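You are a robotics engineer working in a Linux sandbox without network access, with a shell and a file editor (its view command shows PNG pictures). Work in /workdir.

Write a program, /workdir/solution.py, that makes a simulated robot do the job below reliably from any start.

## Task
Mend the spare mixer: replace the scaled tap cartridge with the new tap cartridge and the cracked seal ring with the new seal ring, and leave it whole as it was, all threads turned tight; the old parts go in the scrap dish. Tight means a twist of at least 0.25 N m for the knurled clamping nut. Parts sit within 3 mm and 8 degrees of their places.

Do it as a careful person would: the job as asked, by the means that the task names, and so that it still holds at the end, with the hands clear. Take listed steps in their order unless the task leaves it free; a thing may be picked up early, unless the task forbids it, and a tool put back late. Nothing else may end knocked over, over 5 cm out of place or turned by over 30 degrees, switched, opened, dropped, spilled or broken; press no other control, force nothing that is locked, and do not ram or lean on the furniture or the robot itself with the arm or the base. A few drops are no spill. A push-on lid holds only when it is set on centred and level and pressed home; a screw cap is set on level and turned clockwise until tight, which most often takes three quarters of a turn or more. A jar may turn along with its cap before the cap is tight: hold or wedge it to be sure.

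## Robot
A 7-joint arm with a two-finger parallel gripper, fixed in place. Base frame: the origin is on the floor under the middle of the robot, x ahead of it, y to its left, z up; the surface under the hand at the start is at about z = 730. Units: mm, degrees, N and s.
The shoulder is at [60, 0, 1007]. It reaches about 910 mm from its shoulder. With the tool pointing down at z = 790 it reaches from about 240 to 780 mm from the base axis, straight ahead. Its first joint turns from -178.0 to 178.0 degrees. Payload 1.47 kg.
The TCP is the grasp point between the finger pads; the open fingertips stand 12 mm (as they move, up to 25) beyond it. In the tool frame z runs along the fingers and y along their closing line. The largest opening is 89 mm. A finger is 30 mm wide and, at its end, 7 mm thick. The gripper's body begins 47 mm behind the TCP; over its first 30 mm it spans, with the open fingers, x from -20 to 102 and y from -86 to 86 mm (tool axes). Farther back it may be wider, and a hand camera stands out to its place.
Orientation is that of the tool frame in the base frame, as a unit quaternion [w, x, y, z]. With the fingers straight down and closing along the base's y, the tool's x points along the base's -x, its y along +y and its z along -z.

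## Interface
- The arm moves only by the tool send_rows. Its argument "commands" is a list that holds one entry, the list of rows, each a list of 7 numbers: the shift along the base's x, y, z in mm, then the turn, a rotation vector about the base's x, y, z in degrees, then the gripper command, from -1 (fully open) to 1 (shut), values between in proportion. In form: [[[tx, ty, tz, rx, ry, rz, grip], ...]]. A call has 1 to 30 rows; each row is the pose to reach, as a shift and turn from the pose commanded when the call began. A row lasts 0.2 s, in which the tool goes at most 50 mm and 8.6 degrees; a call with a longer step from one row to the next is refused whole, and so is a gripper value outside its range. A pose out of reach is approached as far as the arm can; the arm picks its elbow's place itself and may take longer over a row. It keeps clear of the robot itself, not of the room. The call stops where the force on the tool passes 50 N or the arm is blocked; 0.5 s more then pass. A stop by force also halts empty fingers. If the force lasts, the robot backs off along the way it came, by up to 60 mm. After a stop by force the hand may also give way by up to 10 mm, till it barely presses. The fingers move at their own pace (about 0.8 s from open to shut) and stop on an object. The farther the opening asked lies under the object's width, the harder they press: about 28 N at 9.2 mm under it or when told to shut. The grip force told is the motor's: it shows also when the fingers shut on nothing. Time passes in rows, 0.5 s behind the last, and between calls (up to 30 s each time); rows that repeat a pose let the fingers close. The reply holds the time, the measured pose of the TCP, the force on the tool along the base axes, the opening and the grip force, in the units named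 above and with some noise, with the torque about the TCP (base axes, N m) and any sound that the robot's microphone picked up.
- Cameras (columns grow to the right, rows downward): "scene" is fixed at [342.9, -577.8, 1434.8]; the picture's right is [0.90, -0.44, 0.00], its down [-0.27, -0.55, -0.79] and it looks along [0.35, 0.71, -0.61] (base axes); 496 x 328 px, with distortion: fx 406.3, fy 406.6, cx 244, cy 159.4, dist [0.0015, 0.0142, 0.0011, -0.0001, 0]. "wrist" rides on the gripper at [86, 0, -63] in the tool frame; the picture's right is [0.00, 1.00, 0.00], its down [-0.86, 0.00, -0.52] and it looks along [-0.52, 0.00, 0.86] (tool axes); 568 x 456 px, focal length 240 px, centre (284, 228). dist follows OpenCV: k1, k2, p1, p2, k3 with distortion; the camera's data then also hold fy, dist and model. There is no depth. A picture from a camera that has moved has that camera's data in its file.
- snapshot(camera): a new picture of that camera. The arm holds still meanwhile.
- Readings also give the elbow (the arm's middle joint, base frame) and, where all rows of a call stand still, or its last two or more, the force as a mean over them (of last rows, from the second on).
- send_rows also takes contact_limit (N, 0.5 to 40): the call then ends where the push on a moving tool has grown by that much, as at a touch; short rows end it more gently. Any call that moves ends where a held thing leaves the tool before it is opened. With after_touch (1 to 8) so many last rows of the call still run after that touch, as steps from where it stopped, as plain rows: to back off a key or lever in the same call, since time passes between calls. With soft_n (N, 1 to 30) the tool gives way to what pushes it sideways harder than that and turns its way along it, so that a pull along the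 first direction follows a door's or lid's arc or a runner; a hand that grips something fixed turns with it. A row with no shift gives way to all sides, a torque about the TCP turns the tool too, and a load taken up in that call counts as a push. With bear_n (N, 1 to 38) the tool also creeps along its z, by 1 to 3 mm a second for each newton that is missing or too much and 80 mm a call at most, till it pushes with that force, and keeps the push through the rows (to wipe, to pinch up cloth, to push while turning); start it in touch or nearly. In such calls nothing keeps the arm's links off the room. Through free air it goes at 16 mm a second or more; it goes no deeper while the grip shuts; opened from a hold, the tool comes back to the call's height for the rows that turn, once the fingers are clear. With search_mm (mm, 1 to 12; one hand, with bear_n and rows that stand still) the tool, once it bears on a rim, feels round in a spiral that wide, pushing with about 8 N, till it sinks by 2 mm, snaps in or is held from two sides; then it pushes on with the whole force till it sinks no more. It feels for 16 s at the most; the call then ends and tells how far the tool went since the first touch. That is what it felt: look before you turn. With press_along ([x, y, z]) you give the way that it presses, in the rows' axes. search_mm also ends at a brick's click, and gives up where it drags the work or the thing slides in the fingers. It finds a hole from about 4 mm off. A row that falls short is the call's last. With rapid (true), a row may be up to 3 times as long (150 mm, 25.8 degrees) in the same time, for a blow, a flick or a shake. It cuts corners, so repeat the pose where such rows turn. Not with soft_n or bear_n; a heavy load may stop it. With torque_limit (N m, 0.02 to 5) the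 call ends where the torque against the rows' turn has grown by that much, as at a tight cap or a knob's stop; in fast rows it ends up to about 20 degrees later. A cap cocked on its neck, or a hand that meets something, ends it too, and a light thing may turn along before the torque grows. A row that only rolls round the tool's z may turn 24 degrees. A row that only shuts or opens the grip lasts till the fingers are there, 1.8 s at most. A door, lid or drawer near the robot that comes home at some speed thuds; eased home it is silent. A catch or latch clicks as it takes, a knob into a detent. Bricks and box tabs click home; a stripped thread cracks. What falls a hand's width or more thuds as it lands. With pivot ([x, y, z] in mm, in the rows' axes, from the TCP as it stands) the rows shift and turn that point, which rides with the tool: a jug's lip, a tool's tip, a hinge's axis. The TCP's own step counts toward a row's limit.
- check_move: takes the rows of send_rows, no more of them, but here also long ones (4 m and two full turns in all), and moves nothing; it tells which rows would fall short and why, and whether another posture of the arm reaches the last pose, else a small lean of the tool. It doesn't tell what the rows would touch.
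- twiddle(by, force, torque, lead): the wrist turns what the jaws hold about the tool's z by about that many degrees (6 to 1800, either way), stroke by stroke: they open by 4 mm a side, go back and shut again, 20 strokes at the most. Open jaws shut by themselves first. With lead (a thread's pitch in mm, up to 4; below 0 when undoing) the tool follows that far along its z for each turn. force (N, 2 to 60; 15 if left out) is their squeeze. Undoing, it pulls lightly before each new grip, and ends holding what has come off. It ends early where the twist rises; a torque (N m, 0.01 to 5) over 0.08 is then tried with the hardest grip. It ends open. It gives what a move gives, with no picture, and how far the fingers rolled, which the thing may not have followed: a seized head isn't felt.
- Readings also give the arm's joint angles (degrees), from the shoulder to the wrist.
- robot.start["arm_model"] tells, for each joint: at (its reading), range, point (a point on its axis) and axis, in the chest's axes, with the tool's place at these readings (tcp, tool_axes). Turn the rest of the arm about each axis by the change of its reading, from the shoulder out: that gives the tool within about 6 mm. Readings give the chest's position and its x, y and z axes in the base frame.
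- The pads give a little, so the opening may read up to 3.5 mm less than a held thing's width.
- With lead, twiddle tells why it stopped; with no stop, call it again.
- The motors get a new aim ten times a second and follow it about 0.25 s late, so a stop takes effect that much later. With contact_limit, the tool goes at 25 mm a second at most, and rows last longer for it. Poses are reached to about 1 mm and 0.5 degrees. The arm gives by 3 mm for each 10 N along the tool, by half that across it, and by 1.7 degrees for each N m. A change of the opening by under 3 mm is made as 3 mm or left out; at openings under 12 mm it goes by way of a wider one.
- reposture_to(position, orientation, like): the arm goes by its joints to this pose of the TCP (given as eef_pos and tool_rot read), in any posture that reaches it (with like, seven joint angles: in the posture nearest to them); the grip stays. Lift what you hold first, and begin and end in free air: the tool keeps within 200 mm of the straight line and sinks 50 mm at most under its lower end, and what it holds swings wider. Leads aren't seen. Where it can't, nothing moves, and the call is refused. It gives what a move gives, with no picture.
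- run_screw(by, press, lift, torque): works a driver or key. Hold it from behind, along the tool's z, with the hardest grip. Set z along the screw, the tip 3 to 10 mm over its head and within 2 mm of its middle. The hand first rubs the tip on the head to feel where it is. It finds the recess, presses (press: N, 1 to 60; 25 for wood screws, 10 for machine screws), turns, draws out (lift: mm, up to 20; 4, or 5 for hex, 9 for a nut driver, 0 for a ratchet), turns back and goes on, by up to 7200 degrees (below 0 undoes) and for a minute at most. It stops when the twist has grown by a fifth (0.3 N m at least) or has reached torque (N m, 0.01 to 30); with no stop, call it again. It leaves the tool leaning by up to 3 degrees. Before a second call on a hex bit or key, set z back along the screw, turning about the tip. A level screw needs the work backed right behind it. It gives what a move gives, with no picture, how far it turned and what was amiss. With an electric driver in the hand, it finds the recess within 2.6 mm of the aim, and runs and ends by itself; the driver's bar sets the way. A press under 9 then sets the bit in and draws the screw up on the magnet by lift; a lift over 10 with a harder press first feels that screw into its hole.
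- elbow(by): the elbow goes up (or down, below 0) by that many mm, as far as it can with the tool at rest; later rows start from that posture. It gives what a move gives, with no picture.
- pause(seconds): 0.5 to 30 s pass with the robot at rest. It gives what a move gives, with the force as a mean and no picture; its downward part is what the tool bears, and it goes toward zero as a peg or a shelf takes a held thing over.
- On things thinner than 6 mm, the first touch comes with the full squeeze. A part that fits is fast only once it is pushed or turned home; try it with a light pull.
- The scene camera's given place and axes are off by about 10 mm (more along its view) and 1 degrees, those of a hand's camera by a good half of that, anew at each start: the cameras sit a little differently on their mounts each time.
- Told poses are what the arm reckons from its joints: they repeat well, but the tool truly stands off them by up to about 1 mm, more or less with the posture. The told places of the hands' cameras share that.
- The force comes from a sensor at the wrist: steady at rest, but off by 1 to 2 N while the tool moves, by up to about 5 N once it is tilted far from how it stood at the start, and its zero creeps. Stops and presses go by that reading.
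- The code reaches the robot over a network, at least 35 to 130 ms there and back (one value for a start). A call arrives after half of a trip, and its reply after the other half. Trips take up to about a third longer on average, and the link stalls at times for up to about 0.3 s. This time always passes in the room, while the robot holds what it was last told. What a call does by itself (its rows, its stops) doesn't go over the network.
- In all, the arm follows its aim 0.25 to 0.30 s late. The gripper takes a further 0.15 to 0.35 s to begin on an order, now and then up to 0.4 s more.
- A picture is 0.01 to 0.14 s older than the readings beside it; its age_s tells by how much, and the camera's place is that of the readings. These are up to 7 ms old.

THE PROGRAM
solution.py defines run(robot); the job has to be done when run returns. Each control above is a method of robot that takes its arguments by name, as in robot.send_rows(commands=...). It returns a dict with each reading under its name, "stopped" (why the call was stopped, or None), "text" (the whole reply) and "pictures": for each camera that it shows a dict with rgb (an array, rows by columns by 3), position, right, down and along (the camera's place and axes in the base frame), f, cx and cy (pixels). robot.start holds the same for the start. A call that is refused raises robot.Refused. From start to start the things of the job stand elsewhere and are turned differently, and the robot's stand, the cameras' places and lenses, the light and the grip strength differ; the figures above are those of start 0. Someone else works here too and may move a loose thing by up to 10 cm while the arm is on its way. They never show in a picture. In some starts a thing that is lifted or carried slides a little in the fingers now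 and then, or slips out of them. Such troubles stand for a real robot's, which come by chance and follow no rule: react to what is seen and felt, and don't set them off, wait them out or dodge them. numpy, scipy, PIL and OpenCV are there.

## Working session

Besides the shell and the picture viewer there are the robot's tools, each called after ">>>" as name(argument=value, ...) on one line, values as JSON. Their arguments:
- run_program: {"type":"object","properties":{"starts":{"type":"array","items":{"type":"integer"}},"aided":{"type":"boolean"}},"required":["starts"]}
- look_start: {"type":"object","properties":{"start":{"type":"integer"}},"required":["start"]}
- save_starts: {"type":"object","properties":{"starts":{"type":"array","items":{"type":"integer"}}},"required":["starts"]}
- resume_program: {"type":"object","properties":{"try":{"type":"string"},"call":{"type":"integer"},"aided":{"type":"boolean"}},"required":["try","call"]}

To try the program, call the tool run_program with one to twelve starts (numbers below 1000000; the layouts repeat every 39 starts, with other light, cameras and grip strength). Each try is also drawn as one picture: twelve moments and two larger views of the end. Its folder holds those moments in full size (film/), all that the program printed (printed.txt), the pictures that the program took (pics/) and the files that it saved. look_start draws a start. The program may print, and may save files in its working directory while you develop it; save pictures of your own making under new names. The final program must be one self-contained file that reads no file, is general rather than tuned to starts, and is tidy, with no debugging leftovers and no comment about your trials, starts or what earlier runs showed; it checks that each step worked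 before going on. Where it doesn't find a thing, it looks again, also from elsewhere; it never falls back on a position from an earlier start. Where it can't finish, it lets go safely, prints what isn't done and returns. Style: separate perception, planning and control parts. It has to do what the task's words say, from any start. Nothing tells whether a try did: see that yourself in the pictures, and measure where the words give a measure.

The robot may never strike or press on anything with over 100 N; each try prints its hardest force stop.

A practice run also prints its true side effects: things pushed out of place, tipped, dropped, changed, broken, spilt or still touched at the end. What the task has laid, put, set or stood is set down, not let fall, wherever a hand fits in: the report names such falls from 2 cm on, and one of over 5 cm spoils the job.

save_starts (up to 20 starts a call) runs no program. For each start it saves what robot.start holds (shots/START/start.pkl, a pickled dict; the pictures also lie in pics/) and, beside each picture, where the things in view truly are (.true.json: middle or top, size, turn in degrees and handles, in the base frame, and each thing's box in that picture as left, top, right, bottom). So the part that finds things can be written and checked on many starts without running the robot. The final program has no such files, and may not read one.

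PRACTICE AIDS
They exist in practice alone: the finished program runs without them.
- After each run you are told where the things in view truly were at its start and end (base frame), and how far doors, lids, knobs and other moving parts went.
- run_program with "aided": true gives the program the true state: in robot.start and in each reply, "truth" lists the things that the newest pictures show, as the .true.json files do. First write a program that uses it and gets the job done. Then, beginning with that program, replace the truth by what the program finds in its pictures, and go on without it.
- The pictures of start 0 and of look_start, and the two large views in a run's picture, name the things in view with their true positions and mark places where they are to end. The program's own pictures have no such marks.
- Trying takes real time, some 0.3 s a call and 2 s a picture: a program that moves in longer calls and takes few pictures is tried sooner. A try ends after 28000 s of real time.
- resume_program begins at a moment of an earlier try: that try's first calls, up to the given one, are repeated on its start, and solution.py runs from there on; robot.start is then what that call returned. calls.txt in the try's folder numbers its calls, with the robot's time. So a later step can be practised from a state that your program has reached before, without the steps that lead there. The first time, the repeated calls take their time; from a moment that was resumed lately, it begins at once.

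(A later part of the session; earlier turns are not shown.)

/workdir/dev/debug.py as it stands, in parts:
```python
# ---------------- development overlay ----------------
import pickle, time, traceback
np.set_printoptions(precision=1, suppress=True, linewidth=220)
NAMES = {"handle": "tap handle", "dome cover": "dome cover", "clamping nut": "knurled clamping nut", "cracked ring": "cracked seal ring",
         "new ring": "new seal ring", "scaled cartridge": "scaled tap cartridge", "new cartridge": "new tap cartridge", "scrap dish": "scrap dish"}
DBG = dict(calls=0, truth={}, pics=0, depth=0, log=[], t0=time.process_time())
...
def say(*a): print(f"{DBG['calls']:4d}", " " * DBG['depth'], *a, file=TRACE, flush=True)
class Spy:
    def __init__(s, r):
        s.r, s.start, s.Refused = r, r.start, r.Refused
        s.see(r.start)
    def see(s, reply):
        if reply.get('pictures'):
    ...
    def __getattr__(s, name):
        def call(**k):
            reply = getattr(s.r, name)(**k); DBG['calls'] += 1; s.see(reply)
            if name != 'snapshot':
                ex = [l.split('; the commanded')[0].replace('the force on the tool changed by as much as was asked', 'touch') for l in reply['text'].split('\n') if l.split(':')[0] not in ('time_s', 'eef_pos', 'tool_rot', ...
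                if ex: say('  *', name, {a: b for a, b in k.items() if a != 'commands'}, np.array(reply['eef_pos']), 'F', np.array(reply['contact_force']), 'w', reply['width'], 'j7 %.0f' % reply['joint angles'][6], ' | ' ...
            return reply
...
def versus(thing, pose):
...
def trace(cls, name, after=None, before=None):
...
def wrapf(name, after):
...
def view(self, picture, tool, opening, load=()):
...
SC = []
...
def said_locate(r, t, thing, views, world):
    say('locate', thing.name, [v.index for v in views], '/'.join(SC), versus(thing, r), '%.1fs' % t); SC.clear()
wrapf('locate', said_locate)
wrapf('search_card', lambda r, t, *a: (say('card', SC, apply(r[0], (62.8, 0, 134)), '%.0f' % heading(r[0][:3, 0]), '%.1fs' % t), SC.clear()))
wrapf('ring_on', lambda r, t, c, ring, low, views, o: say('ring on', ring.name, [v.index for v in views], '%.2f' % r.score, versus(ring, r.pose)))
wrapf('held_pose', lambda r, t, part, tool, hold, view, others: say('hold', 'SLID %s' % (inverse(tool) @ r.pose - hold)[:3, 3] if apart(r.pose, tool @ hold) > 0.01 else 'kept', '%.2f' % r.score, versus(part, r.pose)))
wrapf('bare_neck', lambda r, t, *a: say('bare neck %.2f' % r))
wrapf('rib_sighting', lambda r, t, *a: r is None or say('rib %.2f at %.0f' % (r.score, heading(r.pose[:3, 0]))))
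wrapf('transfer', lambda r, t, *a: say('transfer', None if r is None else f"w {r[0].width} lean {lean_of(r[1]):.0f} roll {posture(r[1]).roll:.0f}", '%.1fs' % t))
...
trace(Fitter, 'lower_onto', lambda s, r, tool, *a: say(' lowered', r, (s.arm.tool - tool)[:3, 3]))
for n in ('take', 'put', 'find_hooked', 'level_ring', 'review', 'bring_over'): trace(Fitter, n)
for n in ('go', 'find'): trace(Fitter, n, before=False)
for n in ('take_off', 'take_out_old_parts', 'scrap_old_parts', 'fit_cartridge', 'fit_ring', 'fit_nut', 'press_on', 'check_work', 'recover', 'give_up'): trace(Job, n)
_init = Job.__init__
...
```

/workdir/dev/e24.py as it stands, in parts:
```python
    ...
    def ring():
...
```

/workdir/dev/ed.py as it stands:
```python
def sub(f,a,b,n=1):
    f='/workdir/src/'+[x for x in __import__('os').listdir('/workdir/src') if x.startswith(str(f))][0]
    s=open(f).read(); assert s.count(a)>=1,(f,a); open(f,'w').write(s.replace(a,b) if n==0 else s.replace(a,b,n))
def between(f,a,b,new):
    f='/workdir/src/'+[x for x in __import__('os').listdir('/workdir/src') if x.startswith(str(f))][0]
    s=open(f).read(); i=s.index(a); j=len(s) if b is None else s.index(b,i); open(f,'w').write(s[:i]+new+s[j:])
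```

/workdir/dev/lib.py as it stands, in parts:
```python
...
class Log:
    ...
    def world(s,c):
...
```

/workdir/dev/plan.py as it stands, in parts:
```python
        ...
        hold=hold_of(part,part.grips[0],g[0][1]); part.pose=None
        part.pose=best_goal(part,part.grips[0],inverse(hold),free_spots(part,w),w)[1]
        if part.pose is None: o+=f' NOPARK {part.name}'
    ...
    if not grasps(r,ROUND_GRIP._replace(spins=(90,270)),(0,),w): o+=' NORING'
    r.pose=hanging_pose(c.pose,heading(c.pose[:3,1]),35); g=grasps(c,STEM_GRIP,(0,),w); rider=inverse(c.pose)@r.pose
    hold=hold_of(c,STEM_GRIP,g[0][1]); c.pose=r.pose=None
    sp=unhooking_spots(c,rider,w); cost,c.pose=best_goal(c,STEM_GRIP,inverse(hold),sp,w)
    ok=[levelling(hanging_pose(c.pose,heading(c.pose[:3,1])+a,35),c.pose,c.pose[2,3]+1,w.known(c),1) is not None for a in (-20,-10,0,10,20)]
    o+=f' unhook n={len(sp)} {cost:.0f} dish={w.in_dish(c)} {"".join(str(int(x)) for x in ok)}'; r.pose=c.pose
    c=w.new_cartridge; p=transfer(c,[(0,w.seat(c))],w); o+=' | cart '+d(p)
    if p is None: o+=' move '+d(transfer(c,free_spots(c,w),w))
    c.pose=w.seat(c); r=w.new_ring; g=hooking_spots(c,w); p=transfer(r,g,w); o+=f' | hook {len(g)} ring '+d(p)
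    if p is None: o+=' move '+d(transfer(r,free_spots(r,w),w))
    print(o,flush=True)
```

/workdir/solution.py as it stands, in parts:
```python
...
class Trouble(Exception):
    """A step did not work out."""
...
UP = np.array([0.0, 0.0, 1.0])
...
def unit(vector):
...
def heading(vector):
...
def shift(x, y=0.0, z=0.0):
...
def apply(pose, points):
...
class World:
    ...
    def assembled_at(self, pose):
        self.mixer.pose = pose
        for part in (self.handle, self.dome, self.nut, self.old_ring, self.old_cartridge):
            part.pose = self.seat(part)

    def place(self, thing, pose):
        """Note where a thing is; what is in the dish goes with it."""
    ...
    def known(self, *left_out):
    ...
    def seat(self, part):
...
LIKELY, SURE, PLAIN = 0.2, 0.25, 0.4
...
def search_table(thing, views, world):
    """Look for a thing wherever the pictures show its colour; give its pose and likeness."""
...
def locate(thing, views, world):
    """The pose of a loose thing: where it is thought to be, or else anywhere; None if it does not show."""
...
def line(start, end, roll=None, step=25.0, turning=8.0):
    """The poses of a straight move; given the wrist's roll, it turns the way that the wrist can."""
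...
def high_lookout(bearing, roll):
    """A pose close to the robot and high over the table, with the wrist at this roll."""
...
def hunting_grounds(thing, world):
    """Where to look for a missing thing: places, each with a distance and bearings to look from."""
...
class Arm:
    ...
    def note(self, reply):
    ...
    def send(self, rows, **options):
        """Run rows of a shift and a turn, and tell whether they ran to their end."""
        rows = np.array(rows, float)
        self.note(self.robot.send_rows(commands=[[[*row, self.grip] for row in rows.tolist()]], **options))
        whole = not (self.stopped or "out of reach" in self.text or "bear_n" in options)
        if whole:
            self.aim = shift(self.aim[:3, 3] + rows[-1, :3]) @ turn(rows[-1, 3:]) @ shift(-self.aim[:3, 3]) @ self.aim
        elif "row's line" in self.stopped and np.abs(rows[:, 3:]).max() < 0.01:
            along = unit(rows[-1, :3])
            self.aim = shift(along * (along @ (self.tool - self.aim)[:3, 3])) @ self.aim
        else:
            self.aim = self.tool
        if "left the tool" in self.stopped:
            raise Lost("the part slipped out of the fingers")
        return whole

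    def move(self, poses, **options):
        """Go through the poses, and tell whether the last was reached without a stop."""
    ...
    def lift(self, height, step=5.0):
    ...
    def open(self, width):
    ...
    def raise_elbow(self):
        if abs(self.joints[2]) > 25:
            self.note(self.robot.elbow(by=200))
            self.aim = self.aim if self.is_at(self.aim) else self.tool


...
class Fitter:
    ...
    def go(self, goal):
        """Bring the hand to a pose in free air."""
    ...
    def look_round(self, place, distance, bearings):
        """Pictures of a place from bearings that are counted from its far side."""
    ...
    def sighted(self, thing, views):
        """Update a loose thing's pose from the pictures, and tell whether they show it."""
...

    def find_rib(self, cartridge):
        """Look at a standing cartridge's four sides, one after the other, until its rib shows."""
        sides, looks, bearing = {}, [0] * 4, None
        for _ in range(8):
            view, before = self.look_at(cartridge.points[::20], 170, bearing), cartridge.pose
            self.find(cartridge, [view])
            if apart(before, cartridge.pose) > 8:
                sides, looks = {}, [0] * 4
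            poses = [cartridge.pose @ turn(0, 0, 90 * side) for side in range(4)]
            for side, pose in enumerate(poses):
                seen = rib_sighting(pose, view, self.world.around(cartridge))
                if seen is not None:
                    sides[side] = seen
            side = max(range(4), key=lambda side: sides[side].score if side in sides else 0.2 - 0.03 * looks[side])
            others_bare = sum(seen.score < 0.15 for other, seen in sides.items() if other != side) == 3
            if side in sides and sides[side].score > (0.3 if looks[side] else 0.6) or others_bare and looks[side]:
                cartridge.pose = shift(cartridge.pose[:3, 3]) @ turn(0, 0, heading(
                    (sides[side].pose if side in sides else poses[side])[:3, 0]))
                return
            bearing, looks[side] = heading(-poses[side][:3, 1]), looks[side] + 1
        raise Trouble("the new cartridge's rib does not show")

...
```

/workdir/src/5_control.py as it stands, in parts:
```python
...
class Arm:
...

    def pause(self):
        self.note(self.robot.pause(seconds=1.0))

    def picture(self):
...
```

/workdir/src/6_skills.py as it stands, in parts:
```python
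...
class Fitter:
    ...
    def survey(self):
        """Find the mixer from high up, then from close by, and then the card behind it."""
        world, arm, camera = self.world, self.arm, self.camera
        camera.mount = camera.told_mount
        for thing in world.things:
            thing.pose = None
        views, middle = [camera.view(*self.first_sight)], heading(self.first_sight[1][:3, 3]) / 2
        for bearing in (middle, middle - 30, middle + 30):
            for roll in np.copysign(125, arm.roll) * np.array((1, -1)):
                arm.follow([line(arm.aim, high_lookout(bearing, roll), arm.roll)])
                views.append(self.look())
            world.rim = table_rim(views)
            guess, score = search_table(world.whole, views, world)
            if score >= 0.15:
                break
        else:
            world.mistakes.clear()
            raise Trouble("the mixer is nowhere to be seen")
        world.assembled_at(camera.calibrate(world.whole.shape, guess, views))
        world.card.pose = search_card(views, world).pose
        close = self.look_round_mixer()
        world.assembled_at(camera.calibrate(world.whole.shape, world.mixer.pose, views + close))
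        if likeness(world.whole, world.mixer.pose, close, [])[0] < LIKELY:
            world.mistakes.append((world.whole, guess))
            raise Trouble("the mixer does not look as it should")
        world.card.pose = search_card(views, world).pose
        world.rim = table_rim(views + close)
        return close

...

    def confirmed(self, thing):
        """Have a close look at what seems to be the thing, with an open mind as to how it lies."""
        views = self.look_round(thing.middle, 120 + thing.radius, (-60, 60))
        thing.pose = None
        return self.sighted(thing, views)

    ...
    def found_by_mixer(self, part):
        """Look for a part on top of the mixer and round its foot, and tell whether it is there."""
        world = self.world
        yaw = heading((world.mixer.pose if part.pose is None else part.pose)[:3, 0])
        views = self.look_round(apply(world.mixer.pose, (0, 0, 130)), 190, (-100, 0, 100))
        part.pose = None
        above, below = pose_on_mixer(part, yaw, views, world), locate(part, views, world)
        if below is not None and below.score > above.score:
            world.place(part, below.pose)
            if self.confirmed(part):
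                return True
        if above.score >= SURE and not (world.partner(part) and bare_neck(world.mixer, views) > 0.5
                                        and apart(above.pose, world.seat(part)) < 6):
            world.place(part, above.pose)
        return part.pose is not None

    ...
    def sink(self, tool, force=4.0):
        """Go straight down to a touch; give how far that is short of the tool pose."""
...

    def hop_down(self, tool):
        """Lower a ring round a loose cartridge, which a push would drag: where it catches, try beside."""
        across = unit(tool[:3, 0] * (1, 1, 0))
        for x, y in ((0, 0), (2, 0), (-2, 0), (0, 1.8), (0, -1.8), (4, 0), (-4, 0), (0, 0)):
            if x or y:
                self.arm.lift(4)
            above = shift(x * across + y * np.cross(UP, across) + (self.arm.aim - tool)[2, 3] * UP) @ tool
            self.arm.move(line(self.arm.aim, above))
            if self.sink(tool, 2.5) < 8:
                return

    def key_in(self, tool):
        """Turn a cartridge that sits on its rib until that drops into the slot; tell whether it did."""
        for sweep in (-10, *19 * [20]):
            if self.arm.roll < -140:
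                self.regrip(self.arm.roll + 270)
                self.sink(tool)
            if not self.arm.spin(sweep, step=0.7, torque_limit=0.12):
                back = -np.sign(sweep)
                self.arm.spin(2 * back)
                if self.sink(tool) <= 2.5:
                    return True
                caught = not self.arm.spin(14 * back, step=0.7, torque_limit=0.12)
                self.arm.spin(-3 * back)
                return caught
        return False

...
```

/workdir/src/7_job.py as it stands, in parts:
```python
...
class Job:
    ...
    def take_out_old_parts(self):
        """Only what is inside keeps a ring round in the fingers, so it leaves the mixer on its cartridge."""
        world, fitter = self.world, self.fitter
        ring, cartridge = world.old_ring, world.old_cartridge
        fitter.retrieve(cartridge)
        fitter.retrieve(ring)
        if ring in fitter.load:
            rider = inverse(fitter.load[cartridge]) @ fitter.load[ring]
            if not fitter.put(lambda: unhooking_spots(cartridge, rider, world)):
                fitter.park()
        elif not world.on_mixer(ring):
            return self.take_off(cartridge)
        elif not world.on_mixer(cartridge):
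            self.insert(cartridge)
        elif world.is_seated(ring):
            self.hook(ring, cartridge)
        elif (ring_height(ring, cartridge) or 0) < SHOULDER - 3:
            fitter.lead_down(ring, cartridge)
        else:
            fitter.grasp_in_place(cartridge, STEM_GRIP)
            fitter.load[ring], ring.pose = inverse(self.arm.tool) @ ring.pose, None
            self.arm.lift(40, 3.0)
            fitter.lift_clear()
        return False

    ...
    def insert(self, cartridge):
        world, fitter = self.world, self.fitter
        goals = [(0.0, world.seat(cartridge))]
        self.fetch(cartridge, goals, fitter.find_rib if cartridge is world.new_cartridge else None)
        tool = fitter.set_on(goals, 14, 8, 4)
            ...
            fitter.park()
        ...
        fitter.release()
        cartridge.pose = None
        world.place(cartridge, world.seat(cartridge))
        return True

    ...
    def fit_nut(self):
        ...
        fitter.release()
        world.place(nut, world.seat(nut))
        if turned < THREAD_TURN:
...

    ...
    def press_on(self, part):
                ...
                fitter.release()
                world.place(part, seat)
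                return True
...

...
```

```bash
cd /workdir && cat > /tmp/e5.py <<'EOF'
exec(open('/workdir/dev/ed.py').read())
between(6,'    def confirmed(self','    def find_rib','''    def confirmed(self, thing, seen):
        """Have a close look at a sighting, with an open mind as to how the thing lies; tell whether it is true."""
        if seen is None:
            return False
        views = self.look_round(apply(seen.pose, thing.centre), 130 + thing.radius, (-60, 60))
        pose, score = search_table(thing, views, self.world)
        if score >= SURE:
            self.world.place(thing, pose)
        return score >= SURE

    def find(self, thing, views=()):
        """Find a loose thing: in the pictures at hand, where it was last, and then all over the table."""
        if views and self.sighted(thing, views):
            return
        for place, distance, bearings in hunting_grounds(thing, self.world):
            if self.confirmed(thing, locate(thing, self.look_round(place, distance, bearings), self.world)):
                return
        self.world.mistakes.clear()
        raise Trouble(f"the {thing.name} is nowhere to be seen")

''')
sub(6,'''        if below is not None and below.score > above.score:
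            world.place(part, below.pose)
            if self.confirmed(part):
                return True
''','''        if below is not None and below.score > above.score and self.confirmed(part, below):
            return True
''')
sub(6,'''        camera.mount = camera.told_mount
        for thing in world.things:
            thing.pose = None
        views, middle = [camera.view(*self.first_sight)], heading(self.first_sight[1][:3, 3]) / 2
''','''        middle = heading(self.first_sight[1][:3, 3]) / 2
        if world.known():
            self.go(high_lookout(middle, np.copysign(125, arm.roll)))
        camera.mount = camera.told_mount
        for thing in world.things:
            thing.pose = None
        views = [camera.view(*self.first_sight)]
''')
between(6,'    def hop_down','    def key_in','''    def hop_down(self, tool):
        """Lower a ring round a loose cartridge, which a push would drag: where it catches, try beside."""
        across = unit(tool[:3, 0] * (1, 1, 0))
        for x, y in ((2, 0), (-2, 0), (0, 1.8), (0, -1.8), (4, 0), (-4, 0), (0, 0)):
            if self.sink(tool, 2.5) < 10:
                return
            self.arm.lift(4)
            height = self.arm.aim[2, 3] - tool[2, 3]
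            self.arm.move(line(self.arm.aim, shift(x * across + y * np.cross(UP, across) + height * UP) @ tool))

''')
sub(7,'        if ring in fitter.load:','        if len(fitter.load) == 2:')
sub(7,'''        cartridge.pose = None
        world.place(cartridge, world.seat(cartridge))''','''        world.note_seated(cartridge)''')
sub(7,'world.place(nut, world.seat(nut))','world.note_seated(nut)')
sub(7,'world.place(part, seat)','world.note_seated(part)')
sub(2,'''            part.pose = self.seat(part)

''','''            self.note_seated(part)

    def note_seated(self, part):
        part.pose = None
        self.place(part, self.seat(part))

''')
sub(5,'''        rows = np.array(rows, float)
        self.note(self.robot.send_rows(commands=[[[*row, self.grip] for row in rows.tolist()]], **options))
''','''        rows = np.array(rows, float)
        self.call("send_rows", commands=[[[*row, self.grip] for row in rows.tolist()]], **options)
''')
sub(5,'''    def pause(self):
        self.note(self.robot.pause(seconds=1.0))
''','''    def call(self, control, **arguments):
        try:
            self.note(getattr(self.robot, control)(**arguments))
        except self.robot.Refused as refusal:
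            raise Trouble(f"the robot refused a move: {refusal}") from refusal

    def pause(self):
        self.call("pause", seconds=1.0)
''')
sub(5,'self.note(self.robot.elbow(by=200))','self.call("elbow", by=200)')
s=open('/workdir/dev/debug.py').read()
def rep(a,b):
    global s
    assert a in s,a; s=s.replace(a,b)
rep("versus(thing, r), '%.1fs' % t)","versus(thing, r and r.pose), '%.1fs' % t)")
rep("wrapf('ring_on', lambda r, t, c, ring, low, views, o: say('ring on', ring.name, [v.index for v in views], '%.2f' % r.score, versus(ring, r.pose)))",
"""wrapf('ring_on', lambda r, t, c, ring, perches, expected, views, o: say('ring on', ring.name, [v.index for v in views], '%.2f' % r.score, 'dir %.0f exp' % heading(r.pose[:3, 2]), expected and round(expected), 'z %.0f' % (r.pose - c)[2, 3], versus(ring, r.pose)))
wrapf('pose_on_mixer', lambda r, t, part, yaw, views, w: say('on mixer', part.name, [v.index for v in views], '%.2f' % r.score, versus(part, r.pose).replace('BADEST', 'bad'), '%.1fs' % t))""")
rep("wrapf('rib_sighting', lambda r, t, *a: r is None or say('rib %.2f at %.0f' % (r.score, heading(r.pose[:3, 0]))))","wrapf('rib_contrast', lambda r, t, pose, *a: r is None or say('rib %.2f at %.0f' % (r, heading(pose[:3, 0]))))")
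rep("for n in ('take', 'put', 'find_hooked', 'level_ring', 'review', 'bring_over'): trace(Fitter, n)",
"""for n in ('take', 'put', 'found_on_cartridge', 'found_by_mixer', 'lead_down', 'review', 'set_on', 'let_go', 'hop_down'): trace(Fitter, n)
trace(Fitter, 'key_in', lambda s, r, *a: say(' keyed', r))
trace(Fitter, 'confirmed', lambda s, r, t, seen: seen and (say(' confirmed', r, '/'.join(SC), versus(t, t.pose if r else None)), SC.clear()), before=False)
trace(Job, 'tighten', lambda s, r: say(' turned', round(r)))""")
rep("('take_off', 'take_out_old_parts', 'scrap_old_parts', 'fit_cartridge', 'fit_ring', 'fit_nut', 'press_on', 'check_work', 'recover', 'give_up')",
"('take_off', 'take_out_old_parts', 'scrap_old_parts', 'insert', 'fit_ring', 'fit_nut', 'press_on', 'check_dish', 'check_mixer', 'stand_back', 'shift_aside', 'scrap')")
rep("""            reply = getattr(s.r, name)(**k); DBG""","""            load = 'job' in DBG and DBG['job'].fitter.load
            if (STRESS and name == 'send_rows' and load and not set(k) - {'commands'} and k['commands'][0][0][6] == 1
                    and np.linalg.norm(k['commands'][0][-1][:3]) > 10 and s.rng.random() < STRESS and DBG.get('drops', 0) < 5):
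                DBG['drops'] = DBG.get('drops', 0) + 1
                rows = k['commands'][0]; rows = rows[:s.rng.integers(1, len(rows) + 1)]
                w = s.r.send_rows(commands=[rows])['width']
                s.r.send_rows(commands=[[[0] * 6 + [1 - 2 * (w + 7) / 89]] * 3])
                reply = dict(s.r.send_rows(commands=[[[0] * 6 + [1]] * 2])); DBG['calls'] += 3
                reply['stopped'] = 'left the tool'; say('INDUCED DROP', [t.name for t in load], np.array(reply['eef_pos']), 'w', reply['width'])
                return reply
            reply = getattr(s.r, name)(**k); DBG""")
rep("        s.see(r.start)\n","        s.see(r.start); s.rng = np.random.default_rng(int(np.asarray(r.start['pictures']['wrist']['rgb']).sum()) + SEED)\n")
rep("import pickle, time, traceback\n","import pickle, time, traceback\nSTRESS, SEED = 0, 0\n")
open('/workdir/dev/debug.py','w').write(s)
EOF
python3 /tmp/e5.py; cat > dev/build.sh <<'EOF'
#!/bin/sh
# build.sh [final | stress P SEED]
cd /workdir
cat src/[0-8]_*.py > solution.py
[ "$1" = final ] || cat dev/debug.py >> solution.py
[ "$1" = stress ] && echo "STRESS, SEED = $2, $3" >> solution.py
python3 -m py_compile solution.py
EOF
cat > dev/sum.sh <<'EOF'
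#!/bin/sh
# sum.sh RUN [width] [lines]: short account of each try
for d in /workdir/runs/$1_*; do echo "== $(basename $d) $(tail -1 $d/trace.txt | awk '{print $1, "calls"}') $(grep -hE 'Not done|mended' $d/printed.txt | cut -c1-200)"; grep -E "TROUBLE|BADEST|CRASH|Error|INDUCED|thud|SLID|force on the tool passed|blocked|Refused|heard.*crack|keyed|on mixer|confirmed|shift_aside|lowered False|review" $d/trace.txt | sed -E 's/ +/ /g' | cut -c1-${2:-170} | head -${3:-25}; done
EOF
sed -i 's/free_spots(part,w)/free_spots(part,w,part.standing)/; s/free_spots(c,w)/free_spots(c,w,c.standing)/; s/free_spots(r,w)/free_spots(r,w,r.standing)/; s/hanging_pose(c.pose,heading(c.pose\[:3,1\]),35)/perched(c.pose,heading(c.pose[:3,1]))/; s/hanging_pose(c.pose,heading(c.pose\[:3,1\])+a,35),c.pose,c.pose\[2,3\]+1/perched(c.pose,heading(c.pose[:3,1])+a),c.pose,c.pose[2,3]+6/' dev/plan.py
python3 -m pyflakes --version 2>/dev/null; dev/build.sh; time python3 dev/plan.py 2>&1 | tail -42
```

```text
 0 unhook n=38 123 dish=False 11111 | cart w35 l0 r-120 | hook 2 ring w6 l18 r-4
 1 unhook n=36 120 dish=False 11111 | cart w35 l0 r60 | hook 3 ring w6 l18 r-0
 2 unhook n=46 35 dish=True 11111 | cart w35 l0 r59 | hook 3 ring w6 l18 r-3
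 3 unhook n=55 23 dish=True 11111 | cart w35 l0 r1 | hook 3 ring w6 l18 r5
 4 unhook n=49 55 dish=True 11111 | cart w35 l0 r-45 | hook 2 ring w6 l18 r-36
 5 unhook n=44 27 dish=True 11111 | cart w35 l0 r-37 | hook 2 ring w6 l18 r-102
 6 unhook n=61 27 dish=True 11111 | cart w35 l0 r65 | hook 2 ring NONE move w6 l18 r-83
 7 unhook n=45 25 dish=True 11111 | cart w35 l0 r3 | hook 2 ring w6 l18 r-96
 8 unhook n=74 15 dish=True 11111 | cart NONE move w35 l15 r-2 | hook 3 ring w6 l18 r2
 9 unhook n=47 39 dish=True 11111 | cart NONE move w35 l30 r-20 | hook 2 ring w6 l18 r11
10 unhook n=56 38 dish=True 11111 | cart NONE move w9 l15 r48 | hook 2 ring w6 l18 r100
11 unhook n=88 14 dish=True 11111 | cart w35 l0 r91 | hook 3 ring w6 l18 r2
12 unhook n=28 40 dish=True 11111 | cart w35 l0 r-3 | hook 3 ring w6 l18 r-47
13 unhook n=59 35 dish=True 11111 | cart w35 l0 r-21 | hook 3 ring w6 l18 r48
14 unhook n=47 38 dish=True 11111 | cart w35 l0 r-5 | hook 2 ring w6 l18 r-104
15 unhook n=59 23 dish=True 11111 | cart w35 l0 r-22 | hook 2 ring w6 l18 r91
16 unhook n=79 19 dish=True 11111 | cart w35 l0 r-0 | hook 2 ring w6 l18 r-81
17 unhook n=69 14 dish=True 11111 | cart w35 l0 r-71 | hook 3 ring w6 l18 r-3
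18 unhook n=52 24 dish=True 11111 | cart w35 l0 r-73 | hook 3 ring w6 l18 r49
19 unhook n=40 123 dish=False 11111 | cart w35 l0 r-110 | hook 2 ring w6 l18 r-95
20 unhook n=72 15 dish=True 11111 | cart NONE move w9 l15 r-14 | hook 3 ring w6 l18 r-53
21 unhook n=76 20 dish=True 11111 | cart w35 l0 r-7 | hook 2 ring w6 l18 r89
22 unhook n=62 27 dish=True 11111 | cart w35 l0 r-58 | hook 2 ring w6 l18 r-45
23 unhook n=52 31 dish=True 11111 | cart w35 l0 r-77 | hook 3 ring w6 l18 r4
24 unhook n=74 26 dish=True 11111 | cart w35 l0 r112 | hook 3 ring w6 l18 r5
25 unhook n=82 14 dish=True 11111 | cart w35 l0 r35 | hook 3 ring w6 l18 r-2
26 unhook n=43 35 dish=True 11111 | cart w35 l0 r-65 | hook 3 ring w6 l18 r1
27 unhook n=79 14 dish=True 11111 | cart w35 l0 r4 | hook 3 ring w6 l18 r-4
28 unhook n=54 35 dish=True 11111 | cart w35 l0 r-60 | hook 2 ring w6 l18 r85
29 unhook n=48 35 dish=True 11111 | cart w35 l0 r-27 | hook 2 ring w6 l18 r-4
30 unhook n=43 117 dish=False 11111 | cart w35 l0 r-36 | hook 3 ring w6 l18 r-90
31 unhook n=72 28 dish=True 11111 | cart w9 l0 r-5 | hook 2 ring w6 l18 r-5
32 unhook n=69 34 dish=True 11111 | cart w35 l0 r14 | hook 2 ring w6 l18 r-64
33 unhook n=50 32 dish=True 11111 | cart NONE move w35 l15 r0 | hook 2 ring w6 l18 r30
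34 unhook n=44 37 dish=True 11111 | cart w9 l0 r20 | hook 2 ring w6 l18 r-54
35 unhook n=59 26 dish=True 11111 | cart w35 l0 r6 | hook 2 ring w6 l18 r-61
36 unhook n=44 27 dish=True 11111 | cart w35 l0 r-106 | hook 3 ring w6 l18 r16
37 unhook n=90 14 dish=True 11111 | cart w35 l0 r-33 | hook 2 ring w6 l18 r-1
38 unhook n=60 33 dish=True 11111 | cart w35 l0 r-56 | hook 2 ring w6 l18 r-5
real	5m16.490s
user	5m15.806s
sys	0m0.067s
```

>>> run_program(starts=[3,5,6,8,10,7,1,20], aided=true)

```text
start 3: the program ran to its end; ended at 1246 s after 419 calls; force stops 0; side effects: none; picture: runs/037_start3/film.png
truly, at the start (base frame, mm): new tap cartridge middle [673.0, -97.0, 764.0], turned 35.0 degrees; new seal ring middle [739.0, 206.0, 734.0], turned 57.0 degrees; dome cover middle [615.0, 8.0, 854.0], turned -90.0 degrees; tap handle middle [615.0, -31.0, 889.0], turned -90.0 degrees; scrap dish top [521.0, -218.0, 734.0], turned -65.0 degrees
truly, at the end (base frame, mm): new tap cartridge middle [614.0, 8.0, 856.0], turned -87.0 degrees; new seal ring middle [619.0, 9.0, 853.0], turned 154.0 degrees; knurled clamping nut middle [665.0, 184.0, 742.0], turned -157.0 degrees; dome cover middle [540.0, 158.0, 750.0], turned -60.0 degrees; tap handle middle [465.0, -17.0, 743.0], turned -120.0 degrees; scaled tap cartridge middle [523.0, -218.0, 768.0], turned 143.0 degrees; cracked seal ring middle [523.0, -217.0, 738.0], turned 142.0 degrees; scrap dish top [521.0, -218.0, 734.0], turned -65.0 degrees; tap leaflet middle [860.0, -64.0, 863.0], turned -86.0 degrees; scrap dish middle [521.0, -218.0, 744.0], turned -65.0 degrees
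Not done: screw the clamping nut tight (the clamping nut does not go on the mixer); press the dome cover on; press the handle on; see that the old parts are in the scrap dish; see that the mixer is whole

start 5: the program ran to its end; ended at 562 s after 221 calls; force stops 0; side effects: none; picture: runs/037_start5/film.png
truly, at the start (base frame, mm): new tap cartridge middle [742.0, 158.0, 764.0], turned -40.0 degrees; new seal ring middle [479.0, 154.0, 734.0], turned -160.0 degrees; dome cover middle [715.0, 58.0, 854.0], turned -90.0 degrees; tap handle middle [715.0, 19.0, 889.0], turned -90.0 degrees; scrap dish top [702.0, -299.0, 734.0], turned -83.0 degrees
truly, at the end (base frame, mm): new tap cartridge middle [742.0, 158.0, 764.0], turned -40.0 degrees; new seal ring middle [479.0, 154.0, 734.0], turned -160.0 degrees; knurled clamping nut middle [590.0, 207.0, 742.0], turned 64.0 degrees; dome cover middle [640.0, -92.0, 750.0], turned -90.0 degrees; tap handle middle [526.0, -10.0, 743.0], turned -120.0 degrees; scaled tap cartridge middle [701.0, -296.0, 768.0], turned -172.0 degrees; cracked seal ring middle [701.0, -296.0, 738.0], turned -172.0 degrees; scrap dish top [702.0, -299.0, 734.0], turned -83.0 degrees; tap leaflet middle [974.0, 9.0, 863.0], turned -89.0 degrees
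Not done: fit the new cartridge (the hand can't get at the new cartridge); fit the new ring; screw the clamping nut tight; press the dome cover on; press the handle on; see that the old parts are in the scrap dish; see that the mixer is whole

start 6: the program ran to its end; ended at 900 s after 317 calls; force stops 0; side effects: none; picture: runs/037_start6/film.png
truly, at the start (base frame, mm): new tap cartridge middle [357.0, -355.0, 764.0], turned 110.0 degrees; new seal ring middle [433.0, -589.0, 734.0], turned 129.0 degrees; dome cover middle [440.0, -500.0, 854.0], turned -135.0 degrees; tap handle middle [413.0, -528.0, 889.0], turned -135.0 degrees; scrap dish top [251.0, -622.0, 734.0], turned -107.0 degrees
truly, at the end (base frame, mm): dome cover middle [440.0, -500.0, 854.0], turned -134.0 degrees; tap handle middle [413.0, -528.0, 889.0], turned -134.0 degrees; scaled tap cartridge middle [236.0, -632.0, 768.0], turned 102.0 degrees; cracked seal ring middle [236.0, -632.0, 738.0], turned 100.0 degrees; scrap dish top [251.0, -622.0, 734.0], turned -107.0 degrees; tap leaflet middle [536.0, -709.0, 863.0], turned -135.0 degrees; scrap dish middle [251.0, -622.0, 744.0], turned -107.0 degrees
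The mixer is mended.

start 8: the program ran to its end; ended at 1016 s after 354 calls; force stops 0; side effects: none; picture: runs/037_start8/film.png
truly, at the start (base frame, mm): new tap cartridge middle [746.0, 312.0, 764.0], turned -19.0 degrees; new seal ring middle [412.0, 171.0, 734.0], turned 35.0 degrees; dome cover middle [615.0, 108.0, 854.0], turned -90.0 degrees; tap handle middle [615.0, 69.0, 889.0], turned -90.0 degrees; scrap dish top [549.0, -189.0, 734.0], turned -65.0 degrees
truly, at the end (base frame, mm): dome cover middle [615.0, 108.0, 856.0], turned -102.0 degrees; tap handle middle [616.0, 69.0, 889.0], turned -88.0 degrees; scaled tap cartridge middle [543.0, -173.0, 768.0], turned -96.0 degrees; cracked seal ring middle [544.0, -173.0, 738.0], turned -94.0 degrees; scrap dish top [549.0, -189.0, 734.0], turned -65.0 degrees; tap leaflet middle [820.0, 4.0, 863.0], turned -101.0 degrees; scrap dish middle [549.0, -189.0, 744.0], turned -65.0 degrees
The mixer is mended.

start 10: the program ran to its end; ended at 1216 s after 436 calls; force stops 0; side effects: none; picture: runs/037_start10/film.png
truly, at the start (base frame, mm): new tap cartridge middle [807.0, 90.0, 764.0], turned -32.0 degrees; new seal ring middle [754.0, 205.0, 734.0], turned 171.0 degrees; dome cover middle [715.0, 108.0, 854.0], turned -90.0 degrees; tap handle middle [715.0, 69.0, 889.0], turned -90.0 degrees; scrap dish top [679.0, -132.0, 734.0], turned -88.0 degrees
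truly, at the end (base frame, mm): dome cover middle [715.0, 108.0, 854.0], turned -92.0 degrees; tap handle middle [716.0, 69.0, 889.0], turned -89.0 degrees; scaled tap cartridge middle [682.0, -146.0, 768.0], turned -178.0 degrees; cracked seal ring middle [681.0, -145.0, 738.0], turned -178.0 degrees; scrap dish top [679.0, -133.0, 734.0], turned -88.0 degrees; tap leaflet middle [971.0, 60.0, 863.0], turned -88.0 degrees; scrap dish middle [679.0, -133.0, 744.0], turned -88.0 degrees
The mixer is mended.

start 7: the program ran to its end; ended at 1213 s after 402 calls; force stops 0; side effects: none; picture: runs/037_start7/film.png
truly, at the start (base frame, mm): new tap cartridge middle [516.0, 390.0, 764.0], turned -7.0 degrees; new seal ring middle [539.0, 132.0, 734.0], turned 90.0 degrees; dome cover middle [665.0, 107.0, 854.0], turned -90.0 degrees; tap handle middle [665.0, 68.0, 889.0], turned -90.0 degrees; scrap dish top [660.0, -136.0, 734.0], turned -62.0 degrees
truly, at the end (base frame, mm): new tap cartridge middle [664.0, 107.0, 856.0], turned -88.0 degrees; new seal ring middle [668.0, 108.0, 853.0], turned 71.0 degrees; knurled clamping nut middle [514.0, 132.0, 742.0], turned -36.0 degrees; dome cover middle [540.0, 7.0, 750.0], turned -45.0 degrees; tap handle middle [616.0, 283.0, 743.0], turned -120.0 degrees; scaled tap cartridge middle [666.0, -148.0, 768.0], turned 149.0 degrees; cracked seal ring middle [667.0, -148.0, 738.0], turned 145.0 degrees; scrap dish top [661.0, -136.0, 734.0], turned -62.0 degrees; scrap dish middle [661.0, -136.0, 744.0], turned -62.0 degrees; tap leaflet middle [822.0, 196.0, 863.0], turned -90.0 degrees
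Not done: screw the clamping nut tight (the clamping nut does not go on the mixer); press the dome cover on; press the handle on; see that the old parts are in the scrap dish; see that the mixer is whole

start 1: the program ran to its end; ended at 623 s after 207 calls; force stops 1, the hardest at 75 N; side effects: none; picture: runs/037_start1/film.png
truly, at the start (base frame, mm): new tap cartridge middle [714.0, 239.0, 764.0], turned -175.0 degrees; new seal ring middle [506.0, 96.0, 734.0], turned 70.0 degrees; dome cover middle [615.0, 8.0, 854.0], turned -90.0 degrees; tap handle middle [615.0, -31.0, 889.0], turned -90.0 degrees; scrap dish top [632.0, -182.0, 734.0], turned -67.0 degrees
truly, at the end (base frame, mm): new tap cartridge middle [714.0, 239.0, 764.0], turned -175.0 degrees; new seal ring middle [506.0, 96.0, 734.0], turned 70.0 degrees; knurled clamping nut middle [415.0, 7.0, 742.0], turned 128.0 degrees; dome cover middle [515.0, 233.0, 750.0], turned -60.0 degrees; tap handle middle [427.0, -135.0, 743.0], turned -120.0 degrees; scaled tap cartridge middle [387.0, 130.0, 749.0], turned -60.0 degrees; cracked seal ring middle [649.0, -116.0, 752.0], turned -165.0 degrees; scrap dish top [632.0, -182.0, 734.0], turned -67.0 degrees; scrap dish middle [632.0, -182.0, 744.0], turned -67.0 degrees
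Not done: take the scaled cartridge and the cracked ring out (the scaled cartridge can't be set down); put the old parts in the scrap dish; fit the new cartridge; fit the new ring; screw the clamping nut tight; press the dome cover on; press the handle on; see that the old parts are in the scrap dish; see that the mixer is whole

start 20: the program ran to its end; ended at 1290 s after 439 calls; force stops 0; side effects: none; picture: runs/037_start20/film.png
truly, at the start (base frame, mm): new tap cartridge middle [586.0, -10.0, 764.0], turned 7.0 degrees; new seal ring middle [679.0, 194.0, 734.0], turned -10.0 degrees; dome cover middle [615.0, 108.0, 854.0], turned -90.0 degrees; tap handle middle [615.0, 69.0, 889.0], turned -90.0 degrees; scrap dish top [513.0, -185.0, 734.0], turned -65.0 degrees
truly, at the end (base frame, mm): new tap cartridge middle [614.0, 108.0, 856.0], turned -88.0 degrees; new seal ring middle [618.0, 109.0, 854.0], turned 5.0 degrees; knurled clamping nut middle [665.0, 257.0, 742.0], turned 52.0 degrees; dome cover middle [540.0, 258.0, 750.0], turned -75.0 degrees; tap handle middle [464.0, 83.0, 743.0], turned -120.0 degrees; scaled tap cartridge middle [509.0, -171.0, 768.0], turned -94.0 degrees; cracked seal ring middle [508.0, -173.0, 738.0], turned -92.0 degrees; scrap dish top [514.0, -185.0, 734.0], turned -65.0 degrees; tap leaflet middle [870.0, 84.0, 863.0], turned -90.0 degrees
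Not done: screw the clamping nut tight (the clamping nut does not go on the mixer); press the dome cover on; press the handle on; see that the old parts are in the scrap dish; see that the mixer is whole
```

```bash
cd /workdir && dev/sum.sh 037 170 9; grep -n -A32 "fit_ring" runs/037_start3/trace.txt | cut -c1-220 | head -50
```

```text
== 037_start1 207 calls Not done: take the scaled cartridge and the cracked ring out (the scaled cartridge can't be set down); put the old parts in the scrap dish; fit the new cartridge; fit the new ring; screw the clamping 
 16 locate new cartridge [8, 10, 12, 16] 0.46/0.15 [714.3 235.3 764. ] yaw 14 tilt 0 | err [ 0.3 -3.7 -0. ] truth yaw -175 tilt 0 BADEST 11.3s
 24 hold kept 0.16 [464.1 -67.8 823. ] yaw 60 tilt 0 | err [38.1 67.2 -0. ] truth yaw -120 tilt 0 BADEST
 104 TROUBLE Trouble the arm does not get where it should at [ 630.9 -182.6 889.6] w 9.0
 108 TROUBLE Trouble the arm does not get where it should at [ 631.3 -181.6 889.5] w 9.4
 112 TROUBLE Trouble the arm does not get where it should at [ 631.3 -182.4 889. ] w 9.0
 113 * send_rows {} [ 630.5 -183.7 888.5] F [1.1 0. 0.2] w 9.4 j7 -64 stopped in row 3: the arm was blocked
 113 TROUBLE Trouble the hand met something on its way at [ 630.5 -183.7 888.5] w 9.4
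 117 TROUBLE Trouble the arm does not get where it should at [ 631.1 -182.6 888.6] w 9.4
 123 * send_rows {} [ 635.7 -182.6 886.3] F [ 1. 0.2 -0.8] w 9.0 j7 -64 stopped in row 3: the force on the tool passed its limit at 75 N (the readings are from after the 
== 037_start10 436 calls The mixer is mended.
 13 locate scrap dish [7, 9, 11, 13] 0.47 [ 680.2 -128.4 743.8] yaw -88 tilt 0 | err [1.2 3.6 0. ] truth yaw -88 tilt 0 BADEST 2.0s
 128 shift_aside new cartridge
 198 ring on new ring [196, 198] 0.38 dir -50 exp -36 z 20 [715.4 107.4 846. ] yaw -50 tilt 14 | err [ 0.4 0.4 10. ] truth yaw -113 tilt 0 BADEST
 210 lowered False [ 2. -1.1 9.6]
 217 ring on new ring [215, 217] 0.39 dir -50 exp -24 z 20 [715.4 107.4 846. ] yaw -50 tilt 14 | err [ 0.4 0.4 10. ] truth yaw -113 tilt 0 BADEST
 229 lowered False [2. 0. 9.9]
 235 ring on new ring [233, 235] 0.40 dir 80 exp 9 z 19 [715.4 110.9 845. ] yaw 80 tilt 14 | err [0.4 2.9 9. ] truth yaw -111 tilt 0 BADEST
 247 lowered False [ 1.3 -0.7 8.4]
 254 ring on new ring [252, 254] 0.40 dir -50 exp -23 z 20 [715.4 107.4 846. ] yaw -50 tilt 14 | err [ 0.4 0.4 10. ] truth yaw -114 tilt 0 BADEST
== 037_start20 439 calls Not done: screw the clamping nut tight (the clamping nut does not go on the mixer); press the dome cover on; press the handle on; see that the old parts are in the scrap dish; see that the mixer is wh
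 137 shift_aside new cartridge
 147 hold SLID [ 2.8 -0.2 3. ] 0.47 [642.4 309.4 841.7] yaw 30 tilt 0 | err [ 0.4 0.4 -2.3] truth yaw 29 tilt 0
 177 keyed True
 188 hold kept 0.09 [621.7 108.3 909.7] yaw -90 tilt 0 | err [-0.3 0.3 -4.3] truth yaw 7 tilt 12 BADEST
 196 ring on new ring [194, 196] 0.32 dir 0 exp 0 z 8 [616.4 109.5 834. ] yaw 0 tilt 0 | err [ -1.6 3.5 -20. ] truth yaw 3 tilt 30 BADEST
 211 lowered False [-3.7 -1.8 16.9]
 221 lowered False [-5.8 -0.6 16.8]
 231 TROUBLE Trouble the clamping nut does not go on the mixer at [664.8 257.5 788.4] w 64.1
 245 lowered False [-3.2 -3.3 16.9]
== 037_start3 419 calls Not done: screw the clamping nut tight (the clamping nut does not go on the mixer); press the dome cover on; press the handle on; see that the old parts are in the scrap dish; see that the mixer is wh
 176 ring on new ring [174, 176] 0.31 dir 0 exp 1 z 12 [616.2 9. 838. ] yaw 0 tilt 0 | err [ -2.8 2. -16. ] truth yaw 132 tilt 30 BADEST
 192 lowered False [ 1. 1.2 16.4]
 195 hold SLID [-2.9 0.2 -0.3] 0.48 [614.7 7.1 917.3] yaw -180 tilt 12 | err [ 0.7 -0.9 -0.7] truth yaw 45 tilt 10
 203 lowered False [-6.6 -1.2 16.7]
 213 TROUBLE Trouble the clamping nut does not go on the mixer at [655.8 178.2 790.9] w 63.9
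 228 lowered False [-4.2 0.8 16.8]
 231 hold SLID [-2.3 0.2 0.3] 0.47 [613.7 7.5 916.8] yaw 180 tilt 7 | err [-0.3 -0.5 -1.2] truth yaw 60 tilt 5
 239 lowered False [-5.3 -1. 16.1]
 243 hold SLID [-0.8 0. -0.9] 0.49 [664.9 182.3 821.7] yaw -150 tilt 5 | err [ 0.9 -0.7 -0.3] truth yaw 92 tilt 4
== 037_start5 221 calls Not done: fit the new cartridge (the hand can't get at the new cartridge); fit the new ring; screw the clamping nut tight; press the dome cover on; press the handle on; see that the old parts are in t
 23 hold kept 0.18 [564.6 58.1 822.7] yaw 60 tilt 0 | err [39.6 68.1 -0.3] truth yaw -120 tilt 0 BADEST
 143 shift_aside new cartridge
 143 TROUBLE Trouble the hand can't get at the new cartridge at [741.3 161.4 879.1] w 61.9
 149 confirmed True 0.43/0.11 [742.6 158.9 764. ] yaw -39 tilt 0 | err [ 0.6 0.9 -0. ] truth yaw -40 tilt 0
 157 shift_aside new cartridge
 157 TROUBLE Trouble the hand can't get at the new cartridge at [741.3 161.4 879.4] w 61.9
 163 confirmed True 0.42/0.08 [742.6 159. 764. ] yaw -39 tilt 0 | err [ 0.6 1. -0. ] truth yaw -40 tilt 0
 171 shift_aside new cartridge
 171 TROUBLE Trouble the hand can't get at the new cartridge at [741.2 161.6 879.3] w 61.9
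== 037_start6 317 calls The mixer is mended.
 171 shift_aside new ring
 179 TROUBLE Trouble the fingers did not get hold of the new ring at [ 454. -597.4 783.4] w 22.1
 183 ring on new ring [181, 183] 0.16 dir -110 exp None z 19 [ 438.7 -501.3 845. ] yaw -110 tilt 14 | err [ 47.7 157.7 111. ] truth yaw 130 tilt 0 BADEST
 185 ring on new ring [181, 183, 185] 0.16 dir -50 exp None z 19 [ 440.7 -502.9 845. ] yaw -50 tilt 14 | err [ 49.7 156.1 111. ] truth yaw 130 tilt 0 BADEST
 187 ring on new ring [181, 183, 185, 187] 0.13 dir -50 exp None z 19 [ 440.7 -502.9 845. ] yaw -50 tilt 14 | err [ 49.7 156.1 111. ] truth yaw 130 tilt 0 BADEST
 193 on mixer new ring [189, 191, 193] 0.23 [ 439.9 -499.8 836.6] yaw -131 tilt 15 | err [ 48.9 159.2 102.6] truth yaw 130 tilt 0 bad 5.3s
 197 confirmed True 0.57 [ 390.5 -659.2 734. ] yaw -1 tilt 0 | err [-0.5 -0.2 0. ] truth yaw 130 tilt 0
 197 shift_aside new ring
 206 hold SLID [ 0. -0.6 -1.6] 0.40 [ 364.2 -350.5 814.9] yaw 34 tilt 2 | err [-0.8 0.5 -0.1] truth yaw -81 tilt 3
== 037_start7 402 calls Not done: screw the clamping nut tight (the clamping nut does not go on the mixer); press the dome cover on; press the handle on; see that the old parts are in the scrap dish; see that the mixer is wh
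 142 keyed True
 162 ring on new ring [160, 162] 0.33 dir 0 exp -82 z 11 [666. 108.7 837. ] yaw 0 tilt 0 | err [ -2. 3.7 -18. ] truth yaw 40 tilt 30 BADEST
 171 hold SLID [-1.2 0.1 4.5] 0.42 [663.6 107.3 913.1] yaw -165 tilt 1 | err [-0.4 0.3 -0.9] truth yaw 127 tilt 0
 178 lowered False [-3.9 1.6 15.6]
 181 hold SLID [-1.2 0. -1. ] 0.43 [664.6 107.3 917.7] yaw -165 tilt 7 | err [-0.4 0.3 -0.3] truth yaw 128 tilt 6
 189 lowered False [-7.3 -2.7 16.5]
 198 TROUBLE Trouble the clamping nut does not go on the mixer at [508.4 136.9 790.7] w 64.0
 213 lowered False [-2.7 -2.5 17.2]
 223 lowered False [-2.6 -1.9 16.7]
== 037_start8 354 calls The mixer is mended.
 45 locate dome cover [45] 0.20/0.20/0.51/0.28 [596. 159.1 756.6] yaw -13 tilt 90 | err [131. 101.1 6.6] truth yaw -105 tilt 0 BADEST 2.4s
 83 review
 96 hold SLID [-1.7 0.3 -7.1] 0.37 [437.9 306.9 828.5] yaw -150 tilt 0 | err [-1.1 -1.1 -0.5] truth yaw 142 tilt 1
 150 shift_aside new cartridge
 199 keyed True
 210 hold SLID [ 1.1 -0.3 -1.3] 0.33 [621.5 108.2 910.7] yaw -89 tilt 5 | err [-0.5 -0.8 -0.3] truth yaw 93 tilt 5
 220 ring on new ring [218, 220] 0.23 dir -80 exp -25 z 28 [615.5 106.2 854. ] yaw -80 tilt 24 | err [-0.5 -1.8 -6. ] truth yaw 93 tilt 24 BADEST
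 222 ring on new ring [218, 220, 222] 0.26 dir -30 exp -25 z 22 [615.7 108.2 848. ] yaw -30 tilt 14 | err [ -0.3 0.2 -12. ] truth yaw 93 tilt 24 BADEST
 238 ring on new ring [236, 238] 0.25 dir 0 exp -13 z 12 [615. 107.2 838. ] yaw 0 tilt 0 | err [ -0. -0.8 -12. ] truth yaw 93 tilt 13 BADEST
90: 158  fit_ring
91- 158   take new ring
92- 158    transfer w 5.6 lean 18 roll 0 0.1s
93- 162     locate new ring [162] 0.53 [738.8 205.7 734. ] yaw -0 tilt 0 | err [-0.2 -0.3  0. ] truth yaw 57 tilt 0 0.1s
94- 162    grasp new ring
95- 165     held w 5.5 [742.4 184.9 759.1] lean 18 j7 7/-0
96- 166   set_on
97- 168    hold kept 0.43 [621.8   7.9 909.9] yaw -90 tilt 0 | err [-0.2  0.9 -1.1] truth yaw 134 tilt 3
98- 168    lower_onto
99- 170     lowered True [ 0.4  0.1 -1.3]
100: 172  fit_ring
101- 172   found_on_cartridge new ring new cartridge
102- 176    bare neck 0.36
103- 176    ring on new ring [174, 176] 0.31 dir 0 exp 1 z 12 [616.2   9.  838. ] yaw 0 tilt 0 | err [ -2.8   2.  -16. ] truth yaw 132 tilt 30 BADEST
104- 176  fit_nut
105- 176   take clamping nut
106- 176    transfer w 47 lean 0 roll 5 0.1s
107- 179     locate clamping nut [179] 0.60 [415.7 132.8 741.5] yaw -150 tilt 0 | err [ 0.7 -0.2 -0.5] truth yaw 56 tilt 0 0.1s
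108- 179    grasp clamping nut
109- 182     held w 46.7 [415.8 132.7 757.9] lean 0 j7 11/6
110- 183   set_on
111- 185    hold kept 0.44 [614.2   7.1 917.2] yaw -180 tilt 0 | err [0.2 0.1 0.2] truth yaw 42 tilt 0
112- 185    lower_onto
113- 187       * send_rows {'contact_limit': 4.0} [615.6   7.3 890.7] F [ 0.1 -0.3  0.5] w 46.7 j7 4 stopped in row 4: touch
114- 188       * send_rows {'bear_n': 6, 'search_mm': 3, 'press_along': [0, 0, -1]} [614.3   8.2 889.3] F [ 0.6 -0.2  1.6] w 46.7 j7 4 the tool went since the first touch: [-1.0, 0.5, -1.1] | stopped in row 3: it sank an
115- 189       * send_rows {'contact_limit': 4.0} [614.4   8.4 889.3] F [ 0.9 -0.1  0.6] w 46.7 j7 3 stopped in row 4: touch
116- 190       * send_rows {'bear_n': 6, 'search_mm': 3, 'press_along': [0, 0, -1]} [613.4   7.8 889.6] F [ 1.2 -0.1  0.5] w 46.5 j7 4 the tool went since the first touch: [-0.8, -0.4, 0.2] | stopped in row 3: it sank an
117- 191       * send_rows {'contact_limit': 4.0} [613.6   7.9 889.5] F [ 0.8 -0.2  0.4] w 46.5 j7 4 stopped in row 4: touch
118- 192       * send_rows {'bear_n': 6, 'search_mm': 3, 'press_along': [0, 0, -1]} [615.8   8.7 889.3] F [ 1.  -0.7  0.3] w 46.5 j7 6 the tool went since the first touch: [2.3, 0.7, -0.1] | stopped in row 3: it sank and
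119- 192     lowered False [ 1.   1.2 16.4]
120- 195    hold SLID [-2.9  0.2 -0.3] 0.48 [614.7   7.1 917.3] yaw -180 tilt 12 | err [ 0.7 -0.9 -0.7] truth yaw 45 tilt 10
121- 196    lower_onto
122- 198       * send_rows {'contact_limit': 4.0} [612.1   7.8 890. ] F [-0.3 -0.6  0.8] w 46.5 j7 3 stopped in row 4: touch
123- 199       * send_rows {'bear_n': 6, 'search_mm': 3, 'press_along': [0, 0, -1]} [608.9   7.5 889.3] F [-1.2 -0.2  1.3] w 46.5 j7 3 the tool went since the first touch: [-3.5, -0.3, -0.6] | stopped in row 3: it sank a
124- 200       * send_rows {'contact_limit': 4.0} [608.9   7.5 889.3] F [ 0.1 -0.3  0.3] w 46.5 j7 3 stopped in row 4: touch
125- 201       * send_rows {'bear_n': 6, 'search_mm': 3, 'press_along': [0, 0, -1]} [606.4   7.3 889.4] F [-1.1 -0.2  1.2] w 46.5 j7 2 the tool went since the first touch: [-2.5, -0.3, 0.0] | stopped in row 3: it sank an
126- 202       * send_rows {'contact_limit': 4.0} [606.5   7.4 889.4] F [-0.2 -0.2  0.4] w 46.5 j7 2 stopped in row 4: touch
127- 203       * send_rows {'bear_n': 6, 'search_mm': 3, 'press_along': [0, 0, -1]} [605.4   6.6 889.3] F [-2.4 -0.2  2.1] w 46.5 j7 2 the tool went since the first touch: [-0.9, -0.6, 0.0] | stopped in row 3: it sank an
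128- 203     lowered False [-6.6 -1.2 16.7]
129- 204    put
130- 207     hold kept 0.46 [665.  182.8 821.7] yaw -150 tilt 0 | err [ 0.  -0.2 -0.3] truth yaw 75 tilt 1
131- 210       * send_rows {'contact_limit': 3} [662.7 181.5 757.7] F [ 0.1 -0.2  0.3] w 46.5 j7 -8 stopped in row 14: touch
132- 213      locate clamping nut [213] 0.57 [664.8 182.6 741.5] yaw -148 tilt 0 | err [-0.2 -0.4 -0.5] truth yaw 75 tilt 0 0.1s
```

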